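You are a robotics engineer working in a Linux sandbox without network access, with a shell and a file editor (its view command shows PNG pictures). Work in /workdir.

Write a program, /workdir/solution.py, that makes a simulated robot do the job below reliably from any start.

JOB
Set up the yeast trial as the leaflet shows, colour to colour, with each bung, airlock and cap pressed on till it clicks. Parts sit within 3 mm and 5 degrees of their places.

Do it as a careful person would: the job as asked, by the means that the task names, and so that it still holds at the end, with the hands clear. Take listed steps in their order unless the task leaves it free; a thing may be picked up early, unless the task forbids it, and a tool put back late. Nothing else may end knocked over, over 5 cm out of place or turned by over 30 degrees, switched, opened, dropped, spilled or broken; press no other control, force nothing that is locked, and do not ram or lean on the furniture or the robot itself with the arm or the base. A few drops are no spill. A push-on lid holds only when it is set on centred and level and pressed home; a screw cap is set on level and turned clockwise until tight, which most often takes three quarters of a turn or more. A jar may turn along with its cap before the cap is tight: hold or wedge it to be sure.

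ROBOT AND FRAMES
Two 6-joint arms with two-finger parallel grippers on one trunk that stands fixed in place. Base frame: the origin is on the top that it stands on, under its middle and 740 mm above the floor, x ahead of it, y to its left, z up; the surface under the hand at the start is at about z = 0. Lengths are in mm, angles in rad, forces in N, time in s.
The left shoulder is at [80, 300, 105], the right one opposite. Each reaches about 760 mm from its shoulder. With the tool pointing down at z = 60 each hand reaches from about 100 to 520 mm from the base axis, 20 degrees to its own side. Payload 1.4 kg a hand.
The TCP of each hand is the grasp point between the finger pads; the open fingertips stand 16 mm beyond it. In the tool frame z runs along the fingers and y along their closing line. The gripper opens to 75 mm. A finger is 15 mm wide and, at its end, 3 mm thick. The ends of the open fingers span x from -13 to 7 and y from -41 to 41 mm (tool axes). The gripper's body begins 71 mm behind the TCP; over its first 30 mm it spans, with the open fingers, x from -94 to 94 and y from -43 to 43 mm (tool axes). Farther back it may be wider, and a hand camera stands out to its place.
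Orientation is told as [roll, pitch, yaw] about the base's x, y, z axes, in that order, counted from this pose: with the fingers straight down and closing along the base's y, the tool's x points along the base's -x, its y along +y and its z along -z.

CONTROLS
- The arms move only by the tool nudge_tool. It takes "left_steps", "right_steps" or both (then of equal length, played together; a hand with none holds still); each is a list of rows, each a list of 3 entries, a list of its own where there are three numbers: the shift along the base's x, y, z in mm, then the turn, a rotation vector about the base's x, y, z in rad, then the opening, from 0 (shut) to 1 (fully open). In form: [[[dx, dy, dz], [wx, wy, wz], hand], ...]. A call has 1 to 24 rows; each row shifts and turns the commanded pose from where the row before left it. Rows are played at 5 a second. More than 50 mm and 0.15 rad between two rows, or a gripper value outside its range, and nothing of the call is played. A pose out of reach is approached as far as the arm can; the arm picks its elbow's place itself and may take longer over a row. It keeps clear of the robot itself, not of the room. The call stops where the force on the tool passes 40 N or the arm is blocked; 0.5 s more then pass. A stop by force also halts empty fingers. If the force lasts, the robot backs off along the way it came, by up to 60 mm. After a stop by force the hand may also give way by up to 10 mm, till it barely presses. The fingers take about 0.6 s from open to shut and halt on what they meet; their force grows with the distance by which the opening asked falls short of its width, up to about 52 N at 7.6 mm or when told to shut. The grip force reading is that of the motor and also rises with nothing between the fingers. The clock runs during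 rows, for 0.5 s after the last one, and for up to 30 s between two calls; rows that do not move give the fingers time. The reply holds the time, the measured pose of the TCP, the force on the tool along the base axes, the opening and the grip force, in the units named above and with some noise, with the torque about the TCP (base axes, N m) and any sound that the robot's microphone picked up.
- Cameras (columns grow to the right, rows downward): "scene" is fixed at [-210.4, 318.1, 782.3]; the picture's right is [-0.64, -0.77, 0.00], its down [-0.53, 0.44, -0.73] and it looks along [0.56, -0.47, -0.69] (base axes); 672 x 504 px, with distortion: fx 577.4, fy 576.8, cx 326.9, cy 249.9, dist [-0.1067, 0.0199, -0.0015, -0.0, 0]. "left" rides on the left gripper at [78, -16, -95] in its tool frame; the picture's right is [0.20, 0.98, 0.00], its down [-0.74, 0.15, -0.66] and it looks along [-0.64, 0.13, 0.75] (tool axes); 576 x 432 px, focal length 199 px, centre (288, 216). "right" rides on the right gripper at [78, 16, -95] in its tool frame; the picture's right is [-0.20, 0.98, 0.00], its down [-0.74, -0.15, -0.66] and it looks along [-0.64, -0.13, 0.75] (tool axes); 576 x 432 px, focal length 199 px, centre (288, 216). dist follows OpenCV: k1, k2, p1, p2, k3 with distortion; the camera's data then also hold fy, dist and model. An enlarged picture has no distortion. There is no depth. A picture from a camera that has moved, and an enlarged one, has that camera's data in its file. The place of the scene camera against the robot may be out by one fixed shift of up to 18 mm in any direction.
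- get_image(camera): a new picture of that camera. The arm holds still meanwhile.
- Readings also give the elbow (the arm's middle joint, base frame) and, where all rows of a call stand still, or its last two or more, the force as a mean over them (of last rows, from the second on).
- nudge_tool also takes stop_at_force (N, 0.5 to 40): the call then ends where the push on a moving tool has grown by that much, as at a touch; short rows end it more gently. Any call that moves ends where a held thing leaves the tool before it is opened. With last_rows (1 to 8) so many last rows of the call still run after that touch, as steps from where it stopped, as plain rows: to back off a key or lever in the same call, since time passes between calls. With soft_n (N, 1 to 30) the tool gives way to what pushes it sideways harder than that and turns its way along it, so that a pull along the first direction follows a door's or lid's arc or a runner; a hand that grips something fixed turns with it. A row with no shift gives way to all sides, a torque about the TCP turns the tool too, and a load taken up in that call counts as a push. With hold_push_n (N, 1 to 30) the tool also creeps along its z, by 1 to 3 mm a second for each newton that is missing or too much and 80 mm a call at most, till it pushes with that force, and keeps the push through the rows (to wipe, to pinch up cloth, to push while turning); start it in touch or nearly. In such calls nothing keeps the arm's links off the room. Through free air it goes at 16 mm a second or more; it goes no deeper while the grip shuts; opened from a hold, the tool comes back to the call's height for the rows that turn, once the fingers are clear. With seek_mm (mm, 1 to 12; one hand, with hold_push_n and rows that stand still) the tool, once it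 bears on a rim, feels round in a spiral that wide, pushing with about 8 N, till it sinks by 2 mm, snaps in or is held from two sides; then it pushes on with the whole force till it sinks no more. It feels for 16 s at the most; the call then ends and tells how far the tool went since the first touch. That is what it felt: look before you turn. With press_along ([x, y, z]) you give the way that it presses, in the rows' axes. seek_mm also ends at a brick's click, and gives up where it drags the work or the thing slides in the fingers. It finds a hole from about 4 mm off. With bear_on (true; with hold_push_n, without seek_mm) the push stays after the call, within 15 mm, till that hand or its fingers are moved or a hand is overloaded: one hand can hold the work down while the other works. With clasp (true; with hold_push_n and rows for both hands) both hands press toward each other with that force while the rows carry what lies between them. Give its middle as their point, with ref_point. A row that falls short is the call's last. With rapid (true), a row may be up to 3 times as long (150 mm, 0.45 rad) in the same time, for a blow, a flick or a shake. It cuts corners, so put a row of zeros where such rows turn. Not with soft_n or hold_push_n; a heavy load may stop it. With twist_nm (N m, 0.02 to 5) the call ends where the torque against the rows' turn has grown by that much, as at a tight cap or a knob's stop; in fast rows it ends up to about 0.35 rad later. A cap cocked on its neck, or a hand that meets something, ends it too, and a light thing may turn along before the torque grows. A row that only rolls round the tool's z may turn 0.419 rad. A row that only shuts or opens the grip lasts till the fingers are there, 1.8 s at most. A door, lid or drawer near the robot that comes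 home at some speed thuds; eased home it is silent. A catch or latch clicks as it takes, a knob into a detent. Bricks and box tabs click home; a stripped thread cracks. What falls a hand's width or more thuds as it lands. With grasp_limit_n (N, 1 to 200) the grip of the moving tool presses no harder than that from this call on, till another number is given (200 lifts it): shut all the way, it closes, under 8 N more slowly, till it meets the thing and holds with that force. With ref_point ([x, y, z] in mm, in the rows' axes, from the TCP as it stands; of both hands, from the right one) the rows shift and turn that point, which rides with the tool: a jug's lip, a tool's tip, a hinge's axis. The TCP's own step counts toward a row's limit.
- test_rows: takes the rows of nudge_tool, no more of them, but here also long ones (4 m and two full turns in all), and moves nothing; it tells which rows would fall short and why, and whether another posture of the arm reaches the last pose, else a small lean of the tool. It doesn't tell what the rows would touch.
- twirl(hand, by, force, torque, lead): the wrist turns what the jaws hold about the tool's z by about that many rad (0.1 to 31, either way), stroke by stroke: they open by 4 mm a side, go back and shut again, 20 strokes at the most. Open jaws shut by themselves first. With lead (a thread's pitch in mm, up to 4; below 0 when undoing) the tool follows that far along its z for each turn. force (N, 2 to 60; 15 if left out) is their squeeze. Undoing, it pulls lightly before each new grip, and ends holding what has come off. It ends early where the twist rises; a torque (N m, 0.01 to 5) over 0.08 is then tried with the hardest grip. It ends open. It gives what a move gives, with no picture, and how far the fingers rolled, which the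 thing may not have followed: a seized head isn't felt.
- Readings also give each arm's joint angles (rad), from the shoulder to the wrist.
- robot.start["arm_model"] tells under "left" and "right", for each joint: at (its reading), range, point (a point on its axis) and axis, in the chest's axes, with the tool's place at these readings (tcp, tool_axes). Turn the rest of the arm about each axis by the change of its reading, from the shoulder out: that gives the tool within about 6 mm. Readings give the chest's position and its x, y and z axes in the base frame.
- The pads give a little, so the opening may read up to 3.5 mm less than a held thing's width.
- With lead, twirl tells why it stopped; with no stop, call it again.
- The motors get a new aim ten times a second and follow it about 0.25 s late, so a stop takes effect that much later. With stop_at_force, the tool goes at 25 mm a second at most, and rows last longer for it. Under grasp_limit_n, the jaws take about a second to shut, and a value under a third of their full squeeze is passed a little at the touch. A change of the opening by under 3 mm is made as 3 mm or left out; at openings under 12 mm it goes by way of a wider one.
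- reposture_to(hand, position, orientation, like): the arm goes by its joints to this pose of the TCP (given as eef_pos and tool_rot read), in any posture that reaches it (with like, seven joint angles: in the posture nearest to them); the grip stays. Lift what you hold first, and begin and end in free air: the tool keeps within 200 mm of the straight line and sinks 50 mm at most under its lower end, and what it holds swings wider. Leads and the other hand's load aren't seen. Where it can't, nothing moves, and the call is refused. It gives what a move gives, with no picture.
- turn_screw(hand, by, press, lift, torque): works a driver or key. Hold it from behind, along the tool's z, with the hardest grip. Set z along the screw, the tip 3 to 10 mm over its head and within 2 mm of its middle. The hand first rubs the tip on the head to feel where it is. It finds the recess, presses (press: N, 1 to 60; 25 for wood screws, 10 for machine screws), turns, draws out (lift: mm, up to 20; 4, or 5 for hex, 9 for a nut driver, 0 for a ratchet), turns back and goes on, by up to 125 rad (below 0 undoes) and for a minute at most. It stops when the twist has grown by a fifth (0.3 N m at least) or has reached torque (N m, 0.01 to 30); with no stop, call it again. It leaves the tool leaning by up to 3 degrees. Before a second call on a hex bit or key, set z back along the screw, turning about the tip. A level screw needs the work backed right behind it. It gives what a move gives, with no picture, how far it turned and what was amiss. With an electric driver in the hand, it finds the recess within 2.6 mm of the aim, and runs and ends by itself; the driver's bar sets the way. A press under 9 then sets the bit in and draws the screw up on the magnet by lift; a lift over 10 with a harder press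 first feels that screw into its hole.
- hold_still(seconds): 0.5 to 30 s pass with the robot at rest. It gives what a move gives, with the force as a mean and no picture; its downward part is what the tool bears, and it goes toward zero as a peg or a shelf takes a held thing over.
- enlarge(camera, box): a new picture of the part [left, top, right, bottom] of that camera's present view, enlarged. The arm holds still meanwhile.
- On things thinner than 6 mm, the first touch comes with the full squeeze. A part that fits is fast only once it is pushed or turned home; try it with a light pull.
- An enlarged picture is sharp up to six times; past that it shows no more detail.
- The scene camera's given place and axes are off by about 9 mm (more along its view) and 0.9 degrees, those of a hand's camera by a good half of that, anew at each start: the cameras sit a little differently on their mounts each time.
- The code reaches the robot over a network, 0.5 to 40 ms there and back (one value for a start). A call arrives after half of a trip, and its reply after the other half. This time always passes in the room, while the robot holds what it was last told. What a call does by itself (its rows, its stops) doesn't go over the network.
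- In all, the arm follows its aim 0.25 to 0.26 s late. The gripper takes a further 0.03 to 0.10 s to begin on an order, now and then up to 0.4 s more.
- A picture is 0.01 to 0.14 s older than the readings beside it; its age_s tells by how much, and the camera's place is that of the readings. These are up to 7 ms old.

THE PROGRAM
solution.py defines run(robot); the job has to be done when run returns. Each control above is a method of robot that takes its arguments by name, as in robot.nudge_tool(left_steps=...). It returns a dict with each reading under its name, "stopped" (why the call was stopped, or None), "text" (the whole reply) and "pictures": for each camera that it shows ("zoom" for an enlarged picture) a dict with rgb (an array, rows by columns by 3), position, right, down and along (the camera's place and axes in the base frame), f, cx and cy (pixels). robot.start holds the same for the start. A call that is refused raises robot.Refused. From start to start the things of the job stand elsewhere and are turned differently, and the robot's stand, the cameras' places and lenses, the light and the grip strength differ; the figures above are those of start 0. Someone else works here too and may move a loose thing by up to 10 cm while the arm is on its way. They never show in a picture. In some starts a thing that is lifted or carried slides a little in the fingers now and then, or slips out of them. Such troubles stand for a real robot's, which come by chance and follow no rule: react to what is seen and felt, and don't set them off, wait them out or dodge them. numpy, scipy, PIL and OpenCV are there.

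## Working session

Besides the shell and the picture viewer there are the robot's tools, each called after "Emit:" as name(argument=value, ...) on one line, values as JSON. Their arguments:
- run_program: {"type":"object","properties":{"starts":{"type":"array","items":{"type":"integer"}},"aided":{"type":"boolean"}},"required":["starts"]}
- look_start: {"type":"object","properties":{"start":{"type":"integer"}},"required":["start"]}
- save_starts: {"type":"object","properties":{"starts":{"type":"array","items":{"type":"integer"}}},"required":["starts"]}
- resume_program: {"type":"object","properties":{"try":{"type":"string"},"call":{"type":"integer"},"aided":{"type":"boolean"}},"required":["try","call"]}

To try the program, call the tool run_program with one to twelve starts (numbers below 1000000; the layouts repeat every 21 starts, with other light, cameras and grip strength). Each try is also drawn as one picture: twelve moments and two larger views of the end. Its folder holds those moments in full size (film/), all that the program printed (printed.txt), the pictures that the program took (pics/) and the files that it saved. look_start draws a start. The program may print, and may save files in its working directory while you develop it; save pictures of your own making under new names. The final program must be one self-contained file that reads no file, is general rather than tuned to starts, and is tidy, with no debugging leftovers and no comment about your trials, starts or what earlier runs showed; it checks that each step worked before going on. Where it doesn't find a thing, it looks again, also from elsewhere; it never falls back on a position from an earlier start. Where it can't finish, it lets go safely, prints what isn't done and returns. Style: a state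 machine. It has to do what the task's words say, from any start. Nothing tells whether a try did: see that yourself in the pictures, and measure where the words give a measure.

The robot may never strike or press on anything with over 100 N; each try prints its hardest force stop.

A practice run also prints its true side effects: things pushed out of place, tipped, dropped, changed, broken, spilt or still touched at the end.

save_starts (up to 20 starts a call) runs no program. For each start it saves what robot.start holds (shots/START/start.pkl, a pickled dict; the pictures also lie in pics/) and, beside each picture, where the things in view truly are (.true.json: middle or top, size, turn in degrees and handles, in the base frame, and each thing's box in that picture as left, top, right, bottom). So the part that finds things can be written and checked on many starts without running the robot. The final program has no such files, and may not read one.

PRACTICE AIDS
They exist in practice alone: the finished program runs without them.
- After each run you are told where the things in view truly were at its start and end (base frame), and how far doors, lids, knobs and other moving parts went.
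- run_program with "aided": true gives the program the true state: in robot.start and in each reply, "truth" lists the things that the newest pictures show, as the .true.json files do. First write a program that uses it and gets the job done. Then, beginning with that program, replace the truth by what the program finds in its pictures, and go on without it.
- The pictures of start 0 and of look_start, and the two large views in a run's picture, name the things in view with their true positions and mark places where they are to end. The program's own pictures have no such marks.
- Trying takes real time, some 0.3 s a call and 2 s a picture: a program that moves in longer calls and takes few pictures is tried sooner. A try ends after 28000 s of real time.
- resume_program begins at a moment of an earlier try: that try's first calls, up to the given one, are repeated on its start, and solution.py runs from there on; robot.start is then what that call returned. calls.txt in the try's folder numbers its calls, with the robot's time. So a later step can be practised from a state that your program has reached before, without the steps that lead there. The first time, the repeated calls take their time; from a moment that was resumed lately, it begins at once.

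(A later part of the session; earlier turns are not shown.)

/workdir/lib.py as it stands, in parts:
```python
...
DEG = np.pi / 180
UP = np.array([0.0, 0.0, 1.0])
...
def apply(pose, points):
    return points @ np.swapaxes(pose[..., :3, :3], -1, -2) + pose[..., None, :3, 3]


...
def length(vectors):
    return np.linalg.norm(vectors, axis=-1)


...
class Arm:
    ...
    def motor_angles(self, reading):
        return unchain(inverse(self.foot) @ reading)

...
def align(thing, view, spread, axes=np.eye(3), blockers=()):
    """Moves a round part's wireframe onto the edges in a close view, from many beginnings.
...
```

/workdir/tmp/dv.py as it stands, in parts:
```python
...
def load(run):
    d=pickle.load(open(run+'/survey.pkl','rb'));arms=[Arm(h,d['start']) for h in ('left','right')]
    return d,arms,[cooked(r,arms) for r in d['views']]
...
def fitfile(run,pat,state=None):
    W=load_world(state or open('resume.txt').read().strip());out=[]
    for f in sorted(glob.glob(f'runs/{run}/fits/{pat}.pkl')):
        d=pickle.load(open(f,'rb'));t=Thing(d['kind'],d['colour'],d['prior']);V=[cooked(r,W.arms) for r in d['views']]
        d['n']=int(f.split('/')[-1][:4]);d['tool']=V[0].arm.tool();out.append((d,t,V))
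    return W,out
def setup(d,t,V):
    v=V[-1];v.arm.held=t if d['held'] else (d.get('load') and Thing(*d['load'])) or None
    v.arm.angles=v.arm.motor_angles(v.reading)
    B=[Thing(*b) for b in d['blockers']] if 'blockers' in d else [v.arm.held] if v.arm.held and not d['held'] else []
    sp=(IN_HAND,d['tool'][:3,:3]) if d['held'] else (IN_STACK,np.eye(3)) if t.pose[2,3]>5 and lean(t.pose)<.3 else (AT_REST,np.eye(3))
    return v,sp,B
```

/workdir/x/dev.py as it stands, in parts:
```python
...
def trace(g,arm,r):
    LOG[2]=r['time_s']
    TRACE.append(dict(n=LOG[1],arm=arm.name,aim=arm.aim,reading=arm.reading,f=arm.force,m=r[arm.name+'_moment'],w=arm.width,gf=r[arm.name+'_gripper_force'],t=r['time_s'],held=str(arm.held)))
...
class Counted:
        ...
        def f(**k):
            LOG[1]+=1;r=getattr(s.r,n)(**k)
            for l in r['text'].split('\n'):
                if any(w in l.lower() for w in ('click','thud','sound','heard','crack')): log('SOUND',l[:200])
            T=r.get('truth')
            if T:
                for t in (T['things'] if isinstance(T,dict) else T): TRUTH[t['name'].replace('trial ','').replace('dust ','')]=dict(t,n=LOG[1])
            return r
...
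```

```bash
cd /workdir && grep -E "TEST|  h |SOUND|TROUB|STOP|Error" runs/021_start1/log.txt | cut -c1-140 | sed 's/\.0,/,/g; s/\.0\]/]/g; s/^\[[0-9]* [0-9]*s\]//'; grep -E "  line|TEST" runs/021_start1/log.txt | sed 's/^\[[0-9]* [0-9]*s\] *//; s/line//' | tr '\n' ' ' | sed 's/TEST/\n/g' | head -8
```

```text
 TEST 0 0
   h 10 [-0.   1.6  1.6] F [ 0.8 -1.4  3.8] [369, 99, 148] 0 [369, 96, 72] 0
   h 7 [-0.1  1.1  2.7] F [-0.2 -0.5  9.3] [369, 99, 147] 1 [369, 96, 72] 0
   h 5 [ 3.6 -1.7 -0.5] F [-0.6  0.2  7.9] [371, 97, 143] 12 [369, 96, 72] 0
   h 3.5 [ 2.3 -3.   0.3] F [-1.3  0.8  8.8] [371, 96, 143] 14 [369, 96, 72] 0
   h 2 [ 3.1 -1.5  2.3] F [ 2.8 -1.8  9.3] [371, 96, 143] 14 [369, 96, 72] 0
 TEST 1 0
   h 10 [-1.   2.3 -0. ] F [0.  0.7 1.7] [370, 97, 147] 0 [371, 96, 72] 0
   h 7 [ 0.4  1.1 -1.1] F [0.1 0.5 3.3] [371, 96, 143] 3 [371, 95, 72] 0
   h 5 [-0.5 -0.2  0.9] F [1.8 0.1 3.4] [370, 96, 143] 3 [371, 95, 72] 0
   h 3.5 [ 1.7 -0.   1.4] F [-0.1  0.8  5.5] [372, 95, 142] 4 [371, 95, 72] 1
   h 2 [ 3.9 -3.2  1.3] F [-2.4  2.9  7.7] [374, 93, 142] 8 [372, 94, 73] 2
 TEST 0 1
   h 10 [ 1.7 -0.4  0.5] F [ 2.3 -1.6 -0.2] [367, 102, 223] 1 [366, 101, 151] 1
   h 7 [ 0.3 -1.3  1. ] F [ 2.2 -1.  -1.3] [366, 103, 220] 1 [365, 102, 149] 1
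   h 5 [-0.1  0.7  0. ] F [ 2.2 -1.5 -1.3] [365, 104, 217] 1 [364, 103, 146] 1
   h 3.5 [-0.9  2.3 -1.1] F [ 2.  -1.4 -1.9] [364, 105, 215] 1 [363, 104, 143] 1
   h 2 [ 0.8 -2.2 -0. ] F [-0.7  0.8 -3.5] [366, 102, 215] 1 [366, 101, 143] 1
 TEST -1 0
   h 10 [ 0.9 -0.8  0.5] F [ 3.4 -2.3 -0.6] [361, 100, 245] 1 [361, 101, 173] 1
   h 7 [ 0.5 -0.8  1.7] F [ 1.8 -0.8 -1.5] [360, 101, 244] 1 [361, 101, 172] 1
   h 5 [-0.  -0.2 -0.8] F [ 2.9 -1.4 -0.2] [360, 101, 239] 1 [360, 102, 167] 1
   h 3.5 [-1.  0. -0.] F [ 2.8 -1.6 -0.2] [359, 101, 238] 1 [359, 102, 166] 1
   h 2 [1.1 0.4 0.4] F [ 1.1 -2.4 -0.7] [360, 100, 237] 1 [360, 102, 165] 1
 TROUBLE the left arm cannot reach there
 TROUBLE the left arm cannot reach there
 TROUBLE the left arm cannot reach there
 TROUBLE the left arm cannot reach there
 TROUBLE the left arm cannot reach there
 TROUBLE the left arm cannot reach there
 TROUBLE the left arm cannot reach there
 TROUBLE the left arm cannot reach there
 TROUBLE the left arm cannot reach there
 TROUBLE the left arm cannot reach there
 TROUBLE the left arm cannot reach there
 TROUBLE the left arm cannot reach there
 TROUBLE the left arm cannot reach there
 TROUBLE the left arm cannot reach there
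 TROUBLE the left arm cannot reach there
 TROUBLE the left arm cannot reach there
 TROUBLE the left arm cannot reach there
 TROUBLE the left arm cannot reach there
 TROUBLE the left arm cannot reach there
 TROUBLE the left arm cannot reach there
 TROUBLE the left arm cannot reach there
 TROUBLE the left arm cannot reach there
 TROUBLE the left arm cannot reach there
 TROUBLE the left arm cannot reach there
 TROUBLE the left arm cannot reach there
 TROUBLE the left arm cannot reach there
 SOUND heard: thud
 [-1.9 -2.4 27.4] 0.44  [-0.2 -0.4 17.7] 0.33  [-0.1 -0.5 17.5] 0.29  [-0.1 -0.5 17.9] 0.31  [-0.3 -0.5 18.1] 0.37  [ 0.1  1.8 27.8] 0.32  [-1.  -0.9 17.7] 0.62  [-0.6 -0.8 18.1] 0.64  [ 0.3 -0.5 18. ] 0.66  [ 0.3 -0.4 18.1] 0.66 
 0 0  [-1.2  7.6 29.8] 8.92  [ 1.4 -3.2 20.2] 0.63  [-0.1  0.9 17. ] 0.32  [ 0.3  0.7 18.1] 0.43  [-0.   0.7 17.8] 0.48  [ 0.   0.6 17.7] 0.46 
 1 0  [-0.8 -0.6 28. ] 3.01  [-0.5 -1.4  7.4] 0.54  [-0.4 -1.2  7.7] 0.29  [-0.2 -1.1  7.5] 0.31  [-0.  -1.4  7.3] 0.3  [-0.4 -1.3  7.4] 0.29  [ 0.7 -1.2 19.1] 0.27  [-0.2 -0.9  7.7] 0.11  [-0.3 -1.4  7.7] 0.13 
 0 1  [ 0.9 -0.8 28.1] 0.39  [ 0.7 -0.9 20.1] 0.83  [ 1.2 -0.6  7.8] 0.35  [ 0.2 -0.5 19.2] 0.41  [ 0.9 -0.4 28. ] 0.62  [ 0.8 -1.6 19.8] 0.84  [ 1.2 -0.7  7.9] 0.48  [ 1.  0. 18.] 0.27  [ 1.2 -0.9  7.4] 0.53 
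 -1 0  [-0.4  2.3 29.8] 0.85  [ 0.6  1.6 18.7] 0.54  [0.7 0.7 8. ] 0.36  [0.7 0.9 8.2] 0.33 
```

```bash
cd /workdir && awk -F'[[ ]' '($2>=260 && $2<=277)||($2>=305 && $2<=322)' runs/018_start1/log.txt | grep -E "in |press" | cut -c1-150; cat > tmp/q8.py <<'E'
from dv import *
for run,lo,hi in (('021_start1',245,275),('020_start1',370,545)):
    T=pickle.load(open(f'runs/{run}/trace.pkl','rb'));W,F=fitfile(run,'*bottle');A={a.name:a for a in W.arms}
    ev=[(t['n'],t) for t in T]+[(f[0]['n'],f) for f in F];last=None
    for n,e in sorted(ev,key=lambda e:e[0]):
        if not lo<=n<=hi or (run[:3]=='020' and not 449<n<490): continue
        if isinstance(e,dict):
            a=A[e['arm']];q=a.motor_angles(e['reading'])/DEG;c=a.motor_angles(e['aim'])/DEG
            if last is not None: print(n,'  dq',np.array2string(q-last[0],precision=2),'dc',np.array2string(c-last[1],precision=2),'c-q',np.array2string(c-q,precision=2))
            last=q,c
        else:
            d,t,V=e;v,sp,B=setup(d,t,V);pose,sc=align(t,v,*sp,B);top=apply(pose,128*UP)[0];r=top-v.arm.foot[:3,3]
            print(n,'BOTTLE az',round(np.arctan2(r[1],r[0])/DEG,3),'rad',round(length(r[:2]),1),'z',round(top[2],1))
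E
./py tmp/q8.py | head -64
```

```text
[264 355s]    in [ 2.3 -0.7  8.2] F [ 0.7 -1.2 10. ] w 37.4 T0:[371.0, 97.0, 144.0] tilt 11 yaw 9.0
[265 355s]    press 4 off [ 2.6 -1.4  7.8] [-0.2 -1.7 -0.3] F [-1.3  0.6  7.1] w 36.8 T0:[371.0, 97.0, 144.0] tilt 11 yaw 9.0
[266 356s]    press 8 off [ 2.2 -1.   6.7] [-0.2 -1.4 -0.2] F [-0.1 -0.6 13.1] w 36.8 T0:[370.0, 97.0, 143.0] tilt 12 yaw 9.0
[267 358s]    press 12 off [ 2.1 -0.4  5. ] [-0.2 -1.4 -0.1] F [-0.7 -0.6 16.2] w 36.8 T0:[370.0, 97.0, 142.0] tilt 11 yaw 9.0
[268 358s]    press 16 off [ 2.2 -0.4  4.5] [-0.  -1.1 -0.2] F [-2.5  1.6 17.5] w 36.8 T0:[370.0, 97.0, 142.0] tilt 12 yaw 9.0
[269 360s]    press 20 off [ 2.4 -0.1  3.7] [-0.  -0.9 -0.1] F [-3.   0.7 19.9] w 36.8 T0:[370.0, 96.0, 141.0] tilt 12 yaw 9.0
[270 360s]    press 24 off [1.9 0.4 2.1] [ 0.2 -0.8 -0. ] F [-2.4  0.2 22. ] w 36.8 T0:[370.0, 96.0, 141.0] tilt 12 yaw 9.0
[271 361s]    press 28 off [1.7 0.  0.3] [ 0.3 -0.6 -0.1] F [-1.5  0.8 22.7] w 36.8 T0:[370.0, 96.0, 140.0] tilt 12 yaw 9.0
[272 362s]    press 32 off [ 1.2  0.7 -1.1] [ 0.3 -0.3 -0.1] F [-1.9  0.1 23.5] w 36.8 T0:[370.0, 96.0, 140.0] tilt 13 yaw 9.0
[273 363s]    press 36 off [ 0.5 -0.2 -4. ] [ 0.6 -0.  -0.2] F [-0.9  0.5 24.1] w 36.8 T0:[370.0, 96.0, 140.0] tilt 13 yaw 9.0
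[274 363s]    pressed 0 off [ 1.2  0.6 -5.2] [ 0.5 -0.2 -0. ] F [-2.   0.6 31.3]
[308 391s]    in [-0.7  0.3  2.7] F [0.8 0.3 2.9] w 34.6 T0:[369.0, 1.0, 137.0] tilt 2 yaw 107.0
[309 392s]    press 4 off [-1.1 -0.1  2.5] [-0.5  0.3 -0.1] F [ 0.7 -0.3  5. ] w 34.6 T0:[369.0, 1.0, 136.0] tilt 2 yaw 107.0
[310 393s]    press 8 off [-1.   0.2  1.8] [-0.3  0.3 -0.1] F [-1.1  1.   6.1] w 34.6 T0:[369.0, 1.0, 136.0] tilt 2 yaw 107.0
[311 393s]    press 12 off [-1.   0.3  1.5] [-0.2  0.5 -0.2] F [-2.1  2.3  8.5] w 34.6 T0:[369.0, 1.0, 136.0] tilt 2 yaw 107.0
[312 394s]    press 16 off [-1.1  0.3  1.1] [-0.2  0.5 -0.2] F [-0.9  0.5 14.5] w 34.6 T0:[369.0, 1.0, 136.0] tilt 2 yaw 107.0
[313 395s]    press 20 off [-0.8 -0.3 -0.2] [-0.3  0.3 -0.1] F [-3.   3.1 16.5] w 34.6 T0:[369.0, 1.0, 136.0] tilt 1 yaw 108.0
[314 396s]    press 24 off [-0.9 -0.3 -0.7] [-0.4  0.3 -0.1] F [-1.6  3.7 19.9] w 34.6 T0:[369.0, 0.0, 136.0] tilt 1 yaw 108.0
[315 396s]    press 28 off [-1.8 -1.1 -2.1] [-0.1  0.8 -0.3] F [-2.1  2.4 23.5] w 34.6 T0:[369.0, 0.0, 136.0] tilt 1 yaw 108.0
[316 397s]    press 32 off [-2.5  0.2 -6.1] [-0.   0.8 -0.2] F [-0.8  1.7 24.9] w 34.6 T0:[369.0, 0.0, 136.0] tilt 0 yaw 108.0
[317 398s]    press 36 off [-2.1 -0.1 -8.7] [-0.2  0.7 -0.2] F [-2.   1.8 32.3] w 34.6 T0:[369.0, 0.0, 136.0] tilt 0 yaw 108.0
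[318 399s]    pressed 0 off [-1.8 -0.3 -9.5] [-0.3  0.7 -0.1] F [-1.9  1.6 39.5]
246 BOTTLE az -32.426 rad 380.0 z 136.5
248   dq [-0.16  0.28  0.22 -0.26  0.09 -0.16] dc [-0.37  0.66  0.02  0.    0.    0.  ] c-q [ 0.03  0.18 -0.15 -0.49  0.15 -0.25]
249   dq [-0.19 -0.36  0.18 -0.16  0.01  0.04] dc [-0.06 -0.73  0.07  0.   -0.    0.  ] c-q [ 0.16 -0.18 -0.26 -0.33  0.14 -0.29]
250 BOTTLE az -32.48 rad 380.1 z 136.9
251 BOTTLE az -32.483 rad 380.0 z 137.1
252   dq [-0.   -0.04 -0.03  0.02  0.   -0.  ] dc [ 0.04 -0.09  0.04  0.    0.   -0.  ] c-q [ 0.2  -0.23 -0.18 -0.35  0.13 -0.29]
253 BOTTLE az -32.477 rad 380.0 z 137.2
254 BOTTLE az -32.463 rad 380.2 z 137.0
255   dq [ 0.43  0.57 -3.07  2.9  -0.1   0.02] dc [ 0.39  1.25 -3.59  4.19 -0.29 -0.02] c-q [ 0.16  0.45 -0.71  0.94 -0.06 -0.33]
257 BOTTLE az -32.321 rad 379.9 z 136.8
258   dq [-0.    0.22  2.05 -1.94 -1.   -0.01] dc [ 0.01 -0.02  2.58 -3.58 -1.33  0.13] c-q [ 0.18  0.21 -0.17 -0.69 -0.4  -0.19]
259   dq [ 0.23 -0.02  0.04 -0.14 -0.12  0.05] dc [ 0.28 -0.05 -0.01  0.    0.   -0.  ] c-q [ 0.23  0.18 -0.22 -0.55 -0.27 -0.25]
260   dq [ 0.07 -0.1   0.09 -0.11  0.02 -0.04] dc [ 0.15 -0.12  0.09  0.   -0.    0.  ] c-q [ 0.31  0.16 -0.22 -0.44 -0.3  -0.21]
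261 BOTTLE az -32.238 rad 380.1 z 136.8
262   dq [ 0.08  0.01 -0.01  0.    0.01 -0.04] dc [ 0.15 -0.08  0.05  0.    0.   -0.  ] c-q [ 0.38  0.07 -0.16 -0.44 -0.31 -0.17]
263   dq [ 0.01  0.02 -0.05  0.03 -0.    0.01] dc [ 0.08 -0.08  0.06 -0.   -0.    0.  ] c-q [ 0.45 -0.03 -0.05 -0.47 -0.3  -0.18]
264 BOTTLE az -32.213 rad 380.2 z 136.6
265   dq [ 0.15  0.01 -0.06  0.05  0.01 -0.02] dc [ 0.1  -0.05  0.07 -0.   -0.   -0.  ] c-q [ 0.41 -0.09  0.08 -0.52 -0.31 -0.16]
266 BOTTLE az -32.208 rad 380.1 z 136.8
267 BOTTLE az -32.207 rad 380.2 z 136.7
268   dq [-0.24 -0.71  2.44 -1.84  0.8   0.05] dc [-0.57 -0.69  2.63 -2.17  1.99  0.28] c-q [ 0.08 -0.06  0.27 -0.86  0.88  0.08]
269   dq [-0.22 -0.32  0.87 -0.82  0.3   0.01] dc [-0.13  0.03  1.02 -1.06 -0.21  0.23] c-q [ 0.17  0.28  0.42 -1.1   0.37  0.3 ]
270   dq [ 0.22  0.28  0.95 -1.78 -0.59  0.16] dc [ 0.29  0.75  0.7  -0.71 -1.7   0.22] c-q [ 0.24  0.75  0.17 -0.03 -0.75  0.36]
271   dq [-0.33  0.21 -0.14  0.23  0.09  0.01] dc [-0.33 -0.05  0.16  2.11  0.08  0.05] c-q [ 0.23  0.49  0.46  1.85 -0.76  0.4 ]
272   dq [ 0.29 -0.66  0.82 -0.74 -0.09  0.07] dc [ 0.39 -0.76  0.7   0.13 -0.01  0.04] c-q [ 0.34  0.39  0.34  2.72 -0.67  0.37]
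273   dq [-0.08  1.71 -5.53  7.82 -0.44  0.11] dc [-0.26  1.77 -6.65  6.18  0.07  0.  ] c-q [ 0.16  0.46 -0.78  1.08 -0.16  0.26]
274   dq [ 0.03 -0.38 -2.05 -0.43  1.    0.03] dc [ 0.03 -0.71 -2.04 -2.04  1.77 -0.11] c-q [ 0.15  0.14 -0.78 -0.52  0.61  0.13]
452 BOTTLE az 32.44 rad 382.3 z 137.2
453   dq [-0.15 -0.12  1.8  -1.48 -0.24  0.08] dc [-0.31  0.    2.07 -2.85 -0.07  0.17] c-q [ 0.03 -0.59  0.45 -1.24 -0.17  0.  ]
455 BOTTLE az 32.185 rad 382.5 z 136.9
456   dq [ 0.25 -0.11  1.25 -1.21  0.06 -0.04] dc [ 0.28 -0.06  1.07 -0.88  0.15  0.13] c-q [ 0.07 -0.54  0.26 -0.91 -0.08  0.17]
457   dq [-0.22 -0.09  0.11 -0.25  0.05 -0.06] dc [-0.28 -0.17  0.14  0.   -0.    0.  ] c-q [ 0.01 -0.62  0.3  -0.66 -0.13  0.23]
458   dq [ 0.31 -0.24  0.37 -0.01 -0.09  0.13] dc [ 0.28 -0.25  0.27  0.   -0.   -0.  ] c-q [-0.01 -0.62  0.2  -0.65 -0.04  0.1 ]
459   dq [-0.29 -0.1  -0.   -0.02  0.09 -0.11] dc [-0.34 -0.06 -0.02  0.    0.   -0.  ] c-q [-0.06 -0.59  0.18 -0.63 -0.12  0.21]
460   dq [ 0.21 -0.31  1.6  -2.11  0.1   0.27] dc [ 0.25  0.11  1.88 -1.55  0.04  0.22] c-q [-0.01 -0.18  0.46 -0.06 -0.19  0.15]
461   dq [-0.41  1.89 -5.56  6.32 -0.05 -0.03] dc [-0.38  1.74 -5.82  6.82 -0.05 -0.08] c-q [ 0.01 -0.33  0.21  0.44 -0.19  0.1 ]
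462   dq [ 0.27 -0.59  0.02 -0.76  0.05 -0.06] dc [ 0.43 -1.05  0.05 -2.3  -0.   -0.05] c-q [ 0.17 -0.79  0.23 -1.1  -0.24  0.1 ]
464 BOTTLE az 32.481 rad 382.3 z 137.4
465   dq [ -0.64 -10.76  17.01 -15.88   1.8    0.22] dc [ -0.85 -10.76  17.45 -17.16   2.56   0.08] c-q [-0.03 -0.78  0.67 -2.38  0.52 -0.04]
466   dq [-0.06 -0.43  0.54 -2.44 -0.85 -0.04] dc [-0.    0.    0.18 -1.28 -1.9  -0.14] c-q [ 0.03 -0.35  0.32 -1.22 -0.53 -0.13]
467   dq [ 0.09 -0.24  0.7  -0.44 -0.1  -0.12] dc [ 0.38 -0.32  0.65  0.   -0.    0.  ] c-q [ 0.32 -0.43  0.27 -0.78 -0.43 -0.02]
468   dq [ 0.39 -0.4   0.61 -0.2  -0.17  0.09] dc [ 0.16 -0.38  0.45  0.    0.   -0.  ] c-q [ 0.09 -0.42  0.11 -0.58 -0.26 -0.1 ]
470 BOTTLE az 32.425 rad 382.4 z 136.8
471   dq [-0.41  1.02 -0.85  1.22  1.03  0.03] dc [-0.64  1.35 -0.76  2.14  2.03 -0.08] c-q [-0.14 -0.1   0.2   0.34  0.74 -0.21]
472   dq [-0.14  0.34 -0.25  0.42  0.06  0.01] dc [-0.2   0.14 -0.07  0.   -0.    0.  ] c-q [-0.21 -0.3   0.38 -0.07  0.68 -0.22]
473   dq [-0.22  0.11 -0.06 -0.    0.2  -0.14] dc [-0.12  0.11 -0.21  0.   -0.    0.  ] c-q [-0.11 -0.31  0.23 -0.07  0.48 -0.08]
474   dq [-0.04  0.16 -0.5   0.17  0.   -0.05] dc [-0.01  0.02 -0.16 -0.   -0.    0.  ] c-q [-0.07 -0.44  0.57 -0.25  0.48 -0.04]
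475   dq [ 0.52 -1.4   3.45 -4.08 -1.11  0.08] dc [ 0.58 -1.47  3.74 -4.53 -2.07  0.08] c-q [-0.01 -0.51  0.86 -0.7  -0.48 -0.04]
476   dq [-0.34  1.25 -4.74  5.49  0.82  0.02] dc [-0.37  1.44 -5.41  6.94  1.86 -0.03] c-q [-0.04 -0.32  0.2   0.75  0.56 -0.1 ]
477   dq [ 0.08 -0.39 -0.35  0.68  0.07 -0.03] dc [-0.02 -0.77 -0.24  0.   -0.    0.  ] c-q [-0.14 -0.7   0.3   0.07  0.49 -0.07]
478   dq [-0.1   0.2  -0.15  0.13 -0.05  0.02] dc [-0.11  0.93 -0.52  0.   -0.    0.  ] c-q [-0.16  0.04 -0.06 -0.06  0.54 -0.09]
479   dq [-0.06  0.37 -0.49 -0.1   0.04 -0.01] dc [-0.01  0.35 -0.5   0.   -0.    0.  ] c-q [-0.11  0.02 -0.07  0.05  0.51 -0.08]
481 BOTTLE az 32.217 rad 382.1 z 136.6
482   dq [  1.44 -12.15  19.2  -20.08  -3.17  -0.08] dc [  1.69 -12.66  19.73 -22.42  -4.36  -0.27] c-q [ 0.15 -0.48  0.45 -2.29 -0.69 -0.27]
483   dq [ 0.22  0.5  -0.02 -1.43 -0.43  0.03] dc [ 0.1   0.96 -0.8   0.    0.    0.  ] c-q [ 0.03 -0.02 -0.33 -0.86 -0.26 -0.31]
484   dq [ 0.12 -0.35  0.06 -0.11 -0.06  0.05] dc [ 0.1  -1.14  0.85  0.   -0.   -0.  ] c-q [ 0.01 -0.82  0.47 -0.76 -0.2  -0.36]
485   dq [ 0.09 -0.61  0.71  0.08 -0.08 -0.  ] dc [ 0.02 -0.42  0.59 -0.   -0.   -0.  ] c-q [-0.05 -0.63  0.35 -0.84 -0.12 -0.35]
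487 BOTTLE az 32.425 rad 381.9 z 136.6
488   dq [-0.38  0.39  0.61 -0.28  1.05 -0.12] dc [-0.58  0.85  0.53 -0.48  2.2  -0.27] c-q [-0.26 -0.17  0.27 -1.04  1.03 -0.5 ]
489   dq [-0.4   0.23 -0.31 -0.03  0.72 -0.17] dc [-0.13  0.06 -0.51  0.    0.    0.  ] c-q [ 0.01 -0.34  0.08 -1.01  0.31 -0.33]
```

```bash
cd /workdir; ls; ls m x tmp | head -100; wc -l m/*.py
```

```text
build.py
fit2.py
fit3.py
fitm.py
fm.py
geo.py
geo2.py
kin0.py
lib.py
m
mont.py
ovl.py
pics
py
resume.txt
runs
sfm.py
sfm2.py
shots
solution.py
src
start0
tmp
x
m:
a_head.py
b_arm.py
c_things.py
d_view.py
da_wire.py
e_calib.py
f_find.py
g_plan.py
h_robot.py
i_survey.py
j_grasp.py
k_job.py

tmp:
a.png
b.png
c.png
dv.py
e1.py
fr.py
lay.py
m_bak1
mask.png
o1.txt
o2.txt
p1.py
plot.py
q1.py
q2.py
q3.py
q4.py
q5.py
q6.py
q7.py
q8.py
t1.py
t2.py
t3.py
t4.py
t5.py
t6.py
t7.py
tr.py
w.py

x:
dev.py
e1.py
e2.py
e3.py
r1.py
s1.py
s2.py
   99 m/a_head.py
  191 m/b_arm.py
  143 m/c_things.py
  171 m/d_view.py
   88 m/da_wire.py
  148 m/e_calib.py
  196 m/f_find.py
  140 m/g_plan.py
  139 m/h_robot.py
   78 m/i_survey.py
  159 m/j_grasp.py
  322 m/k_job.py
 1874 total
```

```bash
cd /workdir; cat m/a_head.py m/b_arm.py m/c_things.py
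```

```text
"""Set up the yeast trial: bottles into the rack, then bungs, airlocks and dust caps.

The hand cameras survey the table and calibrate both arms. A state machine then takes the
parts one at a time: it plans a grasp, looks, grips, looks again, sets the part on its seat,
presses it home and checks the result.
"""
import itertools
from collections import Counter
from contextlib import suppress
from dataclasses import dataclass, replace
from enum import Enum, auto

import cv2
import numpy as np
from scipy import sparse
from scipy.ndimage import gaussian_filter1d, grey_opening, maximum_filter1d
from scipy.sparse.csgraph import connected_components, dijkstra
from scipy.spatial.distance import cdist
from scipy.spatial.transform import Rotation

DEG = np.pi / 180
UP = np.array([0.0, 0.0, 1.0])


class Trouble(Exception):
    """A step did not go as it should."""


# ---------------------------------------------------------------- rigid motions

def shift(*xyz):
    pose = np.eye(4)
    pose[:3, 3] = np.ravel(xyz)
    return pose


def turn(axis, angle):
    """Turns about axis 0, 1 or 2, for one angle or an array of them."""
    angle = np.asarray(angle, float)
    pose = np.tile(np.eye(4), angle.shape + (1, 1))
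    i, j = (axis + 1) % 3, (axis + 2) % 3
    pose[..., i, i] = pose[..., j, j] = np.cos(angle)
    pose[..., j, i], pose[..., i, j] = np.sin(angle), -np.sin(angle)
    return pose


def motion(step):
    """The pose of a shift step[:3] and a rotation vector step[3:]."""
    pose = shift(step[:3])
    pose[:3, :3] = Rotation.from_rotvec(step[3:]).as_matrix()
    return pose


def moved(pose, step):
    """The pose shifted, and turned about its own origin, along the base's axes."""
    result = motion(step)
    result[:3, :3] = result[:3, :3] @ pose[:3, :3]
    result[:3, 3] += pose[:3, 3]
    return result


def difference(start, end):
    """The step that moved() needs to get from start to end."""
    rotation = end[..., :3, :3] @ np.swapaxes(start[..., :3, :3], -1, -2)
    return np.concatenate([end[..., :3, 3] - start[..., :3, 3],
                           Rotation.from_matrix(rotation).as_rotvec()], -1)


def apply(pose, points):
    return points @ np.swapaxes(pose[..., :3, :3], -1, -2) + pose[..., None, :3, 3]


def inverse(pose):
    return np.linalg.inv(pose)


def length(vectors):
    return np.linalg.norm(vectors, axis=-1)


def unit(vectors):
    return vectors / np.maximum(length(vectors), 1e-9)[..., None]


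def upended(axis):
    """A rotation that takes z to the given direction."""
    return turn(2, np.arctan2(axis[1], axis[0])) @ turn(1, np.arccos(np.clip(axis[2], -1, 1)))


def lean(pose):
    """The angle between a pose's z and the vertical."""
    return np.arccos(np.clip(pose[..., 2, 2], -1, 1))



def respun(pose, like):
    """The pose turned about its own z, till it is as near as it can be to another."""
    m = pose[:3, :3].T @ like[:3, :3]
    return pose @ turn(2, np.arctan2(m[1, 0] - m[0, 1], m[0, 0] + m[1, 1]))

# ---------------------------------------------------------------- the arms

LOWER = np.array([-2.58, -1.536, -1.25, -1.536, -1.536, -2.059])
UPPER = np.array([2.58, 2.059, 1.4835, 1.536, 1.536, 2.059])
JOINT_AXES = (2, 1, 1, 1, 2, 0)
JOINT_PLACES = [shift(p) for p in
                ((0, 0, 0), (20, 0, 0), (0, 0, 264), (245, 0, 60), (74, 0, 0), (0, 0, 0))]
FLANGE = shift(166.25, 0, -44) @ turn(1, np.pi / 2)
FINGERS_DOWN = turn(1, np.pi)
MASSES = ((1, 1.5, (0, 0, 132)), (2, 1.0, (122, 0, 30)), (3, 0.45, (74, 0, 0)),
          (4, 0.4, (20, 0, 0)), (5, 0.78, (74, 0, -12)))
JOINT_STIFFNESS = np.array([500, 500, 500, 60, 60, 60.0])  # N m / rad
DRAG = np.array([0.1, 0.25, 0.15, 0.7, 0.7, 0.6]) * DEG  # how far friction holds each joint back
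OPEN = 75.0

# How a real arm differs from its readings: usual value and spread of each parameter.
OFFSETS, STAND, MOUNT, SOFTNESS, PLAY = (slice(0, 6), slice(6, 12), slice(12, 18),
                                         slice(18, 24), 24)
FLAW_USUAL = np.r_[np.array([0, 0, -0.6, 1.3, 0, 0]) * DEG, 5, 1.5, -4, -0.15 * DEG, -1.2 * DEG, 0,
                   np.zeros(6), np.array([0, 0.045, 0.11, 0.15, 0.7, 0.7]) * DEG, 0.25 * DEG]
FLAW_SPREAD = np.r_[np.array([0.7, 0.8, 0.8, 2.5, 2, 3]) * DEG, 7, 4, 2, 0.3 * DEG, 0.5 * DEG, 1e-5,
                    6, 6, 6, np.full(3, 0.5 * DEG),
                    np.array([1e-3, 0.02, 0.05, 0.15, 0.3, 0.3]) * DEG, 0.1 * DEG]


def chain(angles):
    """The frames of the six links and of the tool, in the frame of the arm's foot."""
    frames, frame = [], np.eye(4)
    for joint, (axis, place) in enumerate(zip(JOINT_AXES, JOINT_PLACES)):
        frame = frame @ place @ turn(axis, angles[..., joint])
        frames.append(frame)
    return np.stack(frames + [frame @ FLANGE], -3)


def unchain(tool):
    """The joint angles for tool poses in the frame of the arm's foot; NaN out of reach."""
    wrist = tool @ inverse(FLANGE)
    x, y, z = (wrist[..., k, 3] for k in range(3))
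    swing = np.arctan2(y, x)
    m = turn(2, -swing) @ wrist
    pitch = np.arctan2(-m[..., 2, 0], m[..., 0, 0])
    out, up = np.hypot(x, y) - 20 - 74 * np.cos(pitch), z + 74 * np.sin(pitch)
    upper, fore, span = 264.0, np.hypot(245, 60), np.hypot(out, up)
    with np.errstate(invalid='ignore'):
        rise = np.arctan2(up, out) + np.arccos((upper**2 + span**2 - fore**2) / (2 * upper * span))
    shoulder = np.pi / 2 - rise
    elbow = (np.arctan2(60, 245) - shoulder
             - np.arctan2(up - upper * np.sin(rise), out - upper * np.cos(rise)))
    return np.stack([swing, shoulder, elbow, pitch - shoulder - elbow,
                     np.arcsin(np.clip(m[..., 1, 0], -1, 1)),
                     np.arctan2(-m[..., 1, 2], m[..., 1, 1])], -1)


def joint_torques(frames, point, force):
    """The torques (N m) that a force at a point puts on the six joints."""
    axes = np.stack([frames[..., j, :3, axis] for j, axis in enumerate(JOINT_AXES)], -2)
    levers = point[..., None, :] - frames[..., :6, :3, 3]
    return (axes * np.cross(levers, force)).sum(-1) / 1000


def weight_torques(angles):
    frames = chain(angles)
    return sum(joint_torques(frames, (frames[..., link, :, :] @ np.r_[centre, 1])[..., :3],
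                             -9.81 * mass * UP) * (np.arange(6) <= link)
               for link, mass, centre in MASSES)


def leeway(angles):
    """How far the nearest joint is from its stop; negative out of reach."""
    return np.nan_to_num(np.minimum(angles - LOWER, UPPER - angles).min(-1), nan=-1.0)


def row_of_balls(start, end, radius, count):
    return [(*p, radius) for p in np.linspace(start, end, count)]


def finger_balls():
    """Balls (x, y, z, r) that fill one finger whose pad lies in the plane y = 0."""
    balls = []
    for z in (14.5, 9, 3, -4, -12, -21, -31, -42, -55):
        back = np.interp(z, (-50, -43, -30, -7, 16), (-95, -68, -48, -25, -5))
        r = np.interp(z, (-52, -30, -10, 16), (24, 14, 7, 3)) / 2
        count = int((7 - back) / (6 + r)) + 2
        balls += row_of_balls((back + r, r, z), (7 - r, r, z), r, count)
    edges = row_of_balls((3, 8, -22), (3, 25, -56), 5, 4) + row_of_balls((3, 4, -22), (3, 4, -56), 4, 4)
    return np.array(balls + edges)


FINGER = finger_balls()
PALM = np.array([ball for y in (-33, -11, 11, 33)
                 for ball in row_of_balls((-86, y, -75), (-4, y, -75), 13, 5)]
                + row_of_balls((-44, 0, -100), (-44, 0, -180), 31, 4) + [(-83, 0, -96, 18)])
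LINKS = {1: np.array(row_of_balls((0, 0, 115), (0, 0, 215), 42, 3)),
         2: np.array(row_of_balls((0, 0, 5), (55, 0, 55), 54, 2)
                     + row_of_balls((100, 0, 60), (210, 0, 60), 33, 4) + [(245, 0, 60, 42)]),
         3: np.array([(10, 0, 45, 34), (45, 0, 65, 34), (74, 0, 55, 35), (74, 0, 85, 35)])}


class Arm:
    """One arm: its calibrated model and what is known of its present state."""

    def __init__(self, name, start):
        self.name, self.side = name, 1 if name == 'left' else -1
        self.foot = shift(60, 300 * self.side, 105)
        self.rest = np.array([1.1 * self.side, -0.3, -0.25, 1.0, 0.0, 0.0])
        self.flaws = FLAW_USUAL.copy()
        self.level = np.eye(4)
        self.white = np.ones(3)
        self.held = self.grasp = None
        self.update(start)
        self.aim, self.opening = self.reading, OPEN
        self.heading = np.zeros(6)  # from -1 to 1: which way the command strains at each joint
        self.mount = inverse(self.reading) @ camera_pose(start['pictures'][name])

    def update(self, reply):
        roll, pitch, yaw = reply[self.name + '_tool_rot']
        self.reading = (shift(reply[self.name + '_eef_pos']) @ turn(2, yaw) @ turn(1, pitch)
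                        @ turn(0, roll) @ FINGERS_DOWN)
        self.angles = self.motor_angles(self.reading)
        self.width = reply[self.name + '_grip_width']
        self.force = np.array(reply.get(self.name + '_mean force', reply[self.name + '_ft_force']))
        if self.held:
            self.held.pose = self.tool() @ inverse(self.grasp)

    def motor_angles(self, reading):
        return unchain(inverse(self.foot) @ reading)

    def motor_pose(self, angles):
        return self.foot @ chain(angles)[..., 6, :, :]

    def stand(self, flaws):
        return self.level @ self.foot @ motion(flaws[STAND])

    @staticmethod
    def sag(angles, flaws):
        torques = weight_torques(angles)
        sag = flaws[OFFSETS] + flaws[SOFTNESS] * torques
        sag[..., 1] += flaws[PLAY] * np.tanh(torques[..., 1] / 0.4)
        return sag

    def frames(self, angles, flaws=None):
        """The true frames of the links and the tool at these motor angles."""
        flaws = self.flaws if flaws is None else flaws
        return self.stand(flaws) @ chain(angles + self.sag(angles, flaws))

    def tool(self, angles=None):
        return self.frames(self.angles if angles is None else angles)[..., 6, :, :]

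    def camera(self, angles, flaws=None):
        flaws = self.flaws if flaws is None else flaws
        return self.frames(angles, flaws)[..., 6, :, :] @ self.mount @ motion(flaws[MOUNT])

    def solve(self, tool):
        """The motor angles that bring the tool to these true poses."""
        true = unchain(inverse(self.stand(self.flaws)) @ tool)
        return true - self.sag(true - self.sag(true, self.flaws), self.flaws)

    def bias(self):
        """What has to be added to motor angles to command them, if there were no friction."""
        return np.nan_to_num(self.motor_angles(self.aim) - self.angles) - DRAG * self.heading

    def command(self, reading):
        change = np.nan_to_num(self.motor_angles(reading) - self.motor_angles(self.aim))
        self.aim, self.heading = reading, np.clip(self.heading + change / DRAG, -1, 1)

    def yielding(self, angles, force):
        """How far the joints give under a force on the tool."""
        frames = self.frames(angles)
        torques = joint_torques(frames, frames[..., 6, :3, 3], force)
        return torques * (1 / JOINT_STIFFNESS + self.flaws[SOFTNESS])

    def hand_balls(self, opening):
        fingers = [(FINGER + (0, opening / 2, 0, 0)) * (1, side, 1, 1) for side in (1, -1)]
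        camera = row_of_balls((0, 0, -120), (64, -14 * self.side, -118), 14, 4)
        return np.vstack([*fingers, PALM, camera, (84, -16 * self.side, -110, 22)])

    def balls(self, angles, opening):
        """Centres and radii of balls that fill the arm, from the shoulder to the hand."""
        frames = self.frames(angles)
        groups = {**LINKS, 6: self.hand_balls(opening)}
        centres = [apply(frames[..., link, :, :], group[:, :3]) for link, group in groups.items()]
        return np.concatenate(centres, -2), np.vstack(list(groups.values()))[:, 3]


def camera_pose(picture):
    pose = shift(picture['position'])
    axes = np.array([picture[key] for key in ('right', 'down', 'along')]).T
    pose[:3, :3] = Rotation.from_matrix(axes).as_matrix()
    return pose


# ---------------------------------------------------------------- the things

COLOURS = ('red', 'yellow', 'blue')
KINDS = ('bottle', 'bung', 'airlock', 'cap')


def rings(*profile):
    """Points on circles (radius, height) about z."""
    around = np.linspace(0, 2 * np.pi, 48, endpoint=False)
    return np.vstack([np.c_[r * np.cos(around), r * np.sin(around), np.full(48, z)]
                      for r, z in profile])


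def block(long, wide, high):
    return np.array(list(itertools.product((-long / 2, long / 2), (-wide / 2, wide / 2), (0, high))))


@dataclass
class Shape:
    """A kind of thing, in its own frame: z is up when it is in its place, from its lowest point."""
    solids: list            # (bottom, top, half length, half width, radius)
    coloured: list          # convex pieces that show its colour
    middle: float           # the height of the middle of these
    profile: tuple = ()     # lines of (radius, height) along which a round part shows edges
    within: tuple = ()      # more such lines, which show through its clear wall
    width: float = 0.0      # between the pads
    grips: tuple = ()       # (height on the axis, x and z of that point in the tool's frame)
    squeeze: float = 0.0    # the force to hold it with
    soft: bool = False      # whether it gives between the fingers
    sinks: float = 0.0      # how far it goes into or over its seat
    catch: float = 0.0      # how far short of that it rests before it is pressed
    tips: float = 0.0       # the opening with which the fingertips press on its top

    @property
    def height(self):
        return max(solid[1] for solid in self.solids)


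def drums(*stack):
    return [(bottom, top, 0, 0, radius) for bottom, top, radius in stack]


SHAPES = {
    'bottle': Shape(
        drums((0, 96, 28), (96, 102, 25.5), (102, 107, 21), (107, 128, 17.4)),
        [rings((28.2, 42), (28.2, 78.4))], 60,
        ([(28.2, 42), (28.2, 78.2)], [(17.4, 107), (17.4, 128), (14, 128)]),
        ([(27.9, 82.1)], [(13.3, 107)], [(13.3, 127.1)]),
        width=35, grips=((119, -1, 7),), squeeze=50, sinks=32),
    'bung': Shape(
        drums((0, 14, 13), (14, 28, 19)),
        [rings((19, 14), (19, 28)), rings((11.5, 0), (13, 14))], 18,
        ([(11.2, 0)], [(19, 14), (19, 28), (6.7, 28), (4.8, 26.4)]),
        width=38, grips=((22, 0, 10), (19, 0, 12)), squeeze=9, soft=True,
        sinks=14, catch=5, tips=19),
    'airlock': Shape(
        drums((0, 23, 4.6), (23, 29, 12.5), (29, 88, 17)),
        [rings((10, 23), (17, 29), (17, 88))], 56,
        ([(3.4, 0), (4.6, 2.7), (4.6, 23), (12, 23), (17, 29), (17, 88), (15.4, 88)],),
        ([(10.5, 35), (10.4, 71.6)],),
        width=34, grips=((58, -1, 6), (76, -1, 8), (38, -1, 8)), squeeze=40,
        sinks=23, catch=5, tips=29.5),
    'cap': Shape(
        drums((0, 16, 20.4)),
        [rings((20.4, 0), (20.4, 14.8), (19.2, 16))], 8,
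        ([(20.4, 0), (20.4, 14.8), (19.2, 16)],),
        width=41, grips=((10, 1, 12), (6, 1, 12)), squeeze=8, soft=True,
        sinks=12, catch=5, tips=19),
    'rack': Shape([(0, 40, 145, 45, 0), (0, 6, 170, 14, 0)], [block(290, 90, 40)], 20),
    'stand': Shape([(0, 28, 85, 25, 0)], [block(170, 50, 28)], 14),
    'leaflet': Shape([(-170, 0, 153, 225, 0)], [], 0),
}
LEAFLET_LEAN = 30 * DEG
WELL_PITCH, WELL_RADIUS, WELL_FLOOR = 95.0, 30.0, 8.0


@dataclass(eq=False)
class Thing:
    kind: str
    colour: str
    pose: np.ndarray
    home: bool = False

    def __str__(self):
        return f'{self.colour} {self.kind}'

    @property
    def shape(self):
        return SHAPES[self.kind]

    @property
    def middle(self):
        return self.pose[:3, 3] + self.shape.middle * self.pose[:3, 2]

    def at(self, pose):
        return Thing(self.kind, self.colour, pose)

    def solids(self, padding=0.0):
        return [solid(self.pose @ shift(0, 0, (bottom + top) / 2),
                      (x, y, (top - bottom) / 2), radius, padding)
                for bottom, top, x, y, radius in self.shape.solids]

    def balls(self):
        """Balls (x, y, z, r) along the skin of a round part, in its own frame."""
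        return np.vstack([np.c_[rings((radius - 3, z))[::4], np.full(12, 3.0)]
                          for bottom, top, _, _, radius in self.shape.solids
                          for z in np.linspace(bottom + 3, top - 3, int(top - bottom + 22) // 16)])


def solid(pose, half, radius=0.0, padding=0.0):
    """A box with rounded upright edges, as one row of numbers; a drum is such a box too."""
    return np.r_[pose[:3, 3], pose[:3, :3].ravel(), half, radius, padding]


def gaps(centres, radii, solids):
    """For each set of balls, the narrowest gap to the solids; wide gaps are only bounded."""
    solids = np.array(solids)
    points, radii = centres.reshape(-1, 3), np.broadcast_to(radii, centres.shape[:-1]).ravel()
    sizes = length(solids[:, 12:15] + solids[:, 15:16] * (0.71, 0.71, 0)) + solids[:, 16]
    table = cdist(points, solids[:, :3]) - sizes - radii[:, None]
    i, k = np.nonzero(table < 30)
    near = solids[k]
    local = np.einsum('ni,nij->nj', points[i] - near[:, :3], near[:, 3:12].reshape(-1, 3, 3))
    x, y, z = (np.abs(local) - near[:, 12:15]).T
    across = (np.hypot(np.maximum(x, 0), np.maximum(y, 0)) + np.minimum(np.maximum(x, y), 0)
              - near[:, 15])
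    table[i, k] = (np.hypot(np.maximum(across, 0), np.maximum(z, 0))
                   + np.minimum(np.maximum(across, z), 0) - near[:, 16] - radii[i])
    return table.reshape(len(centres), -1).min(1)


def rod(start, end, radius, padding):
    start, end = np.array(start, float), np.array(end, float)
    return solid(shift((start + end) / 2) @ upended(unit(end - start)),
                 (0, 0, length(end - start) / 2), radius, padding)


TRUNK = [rod((-5, 0, 0), (-5, 0, 110), 55, 8), rod((-10, 0, 90), (-170, 0, 550), 30, 15),
         rod((-125, 0, 560), (-125, 0, 800), 110, 15),
         *(rod((60, y, 0), (60, y, 130), 48, 4) for y in (300, -300)),
         *(solid(shift(60, y, 0), (38, 100, 5), 0, 3) for y in (300, -300))]
```

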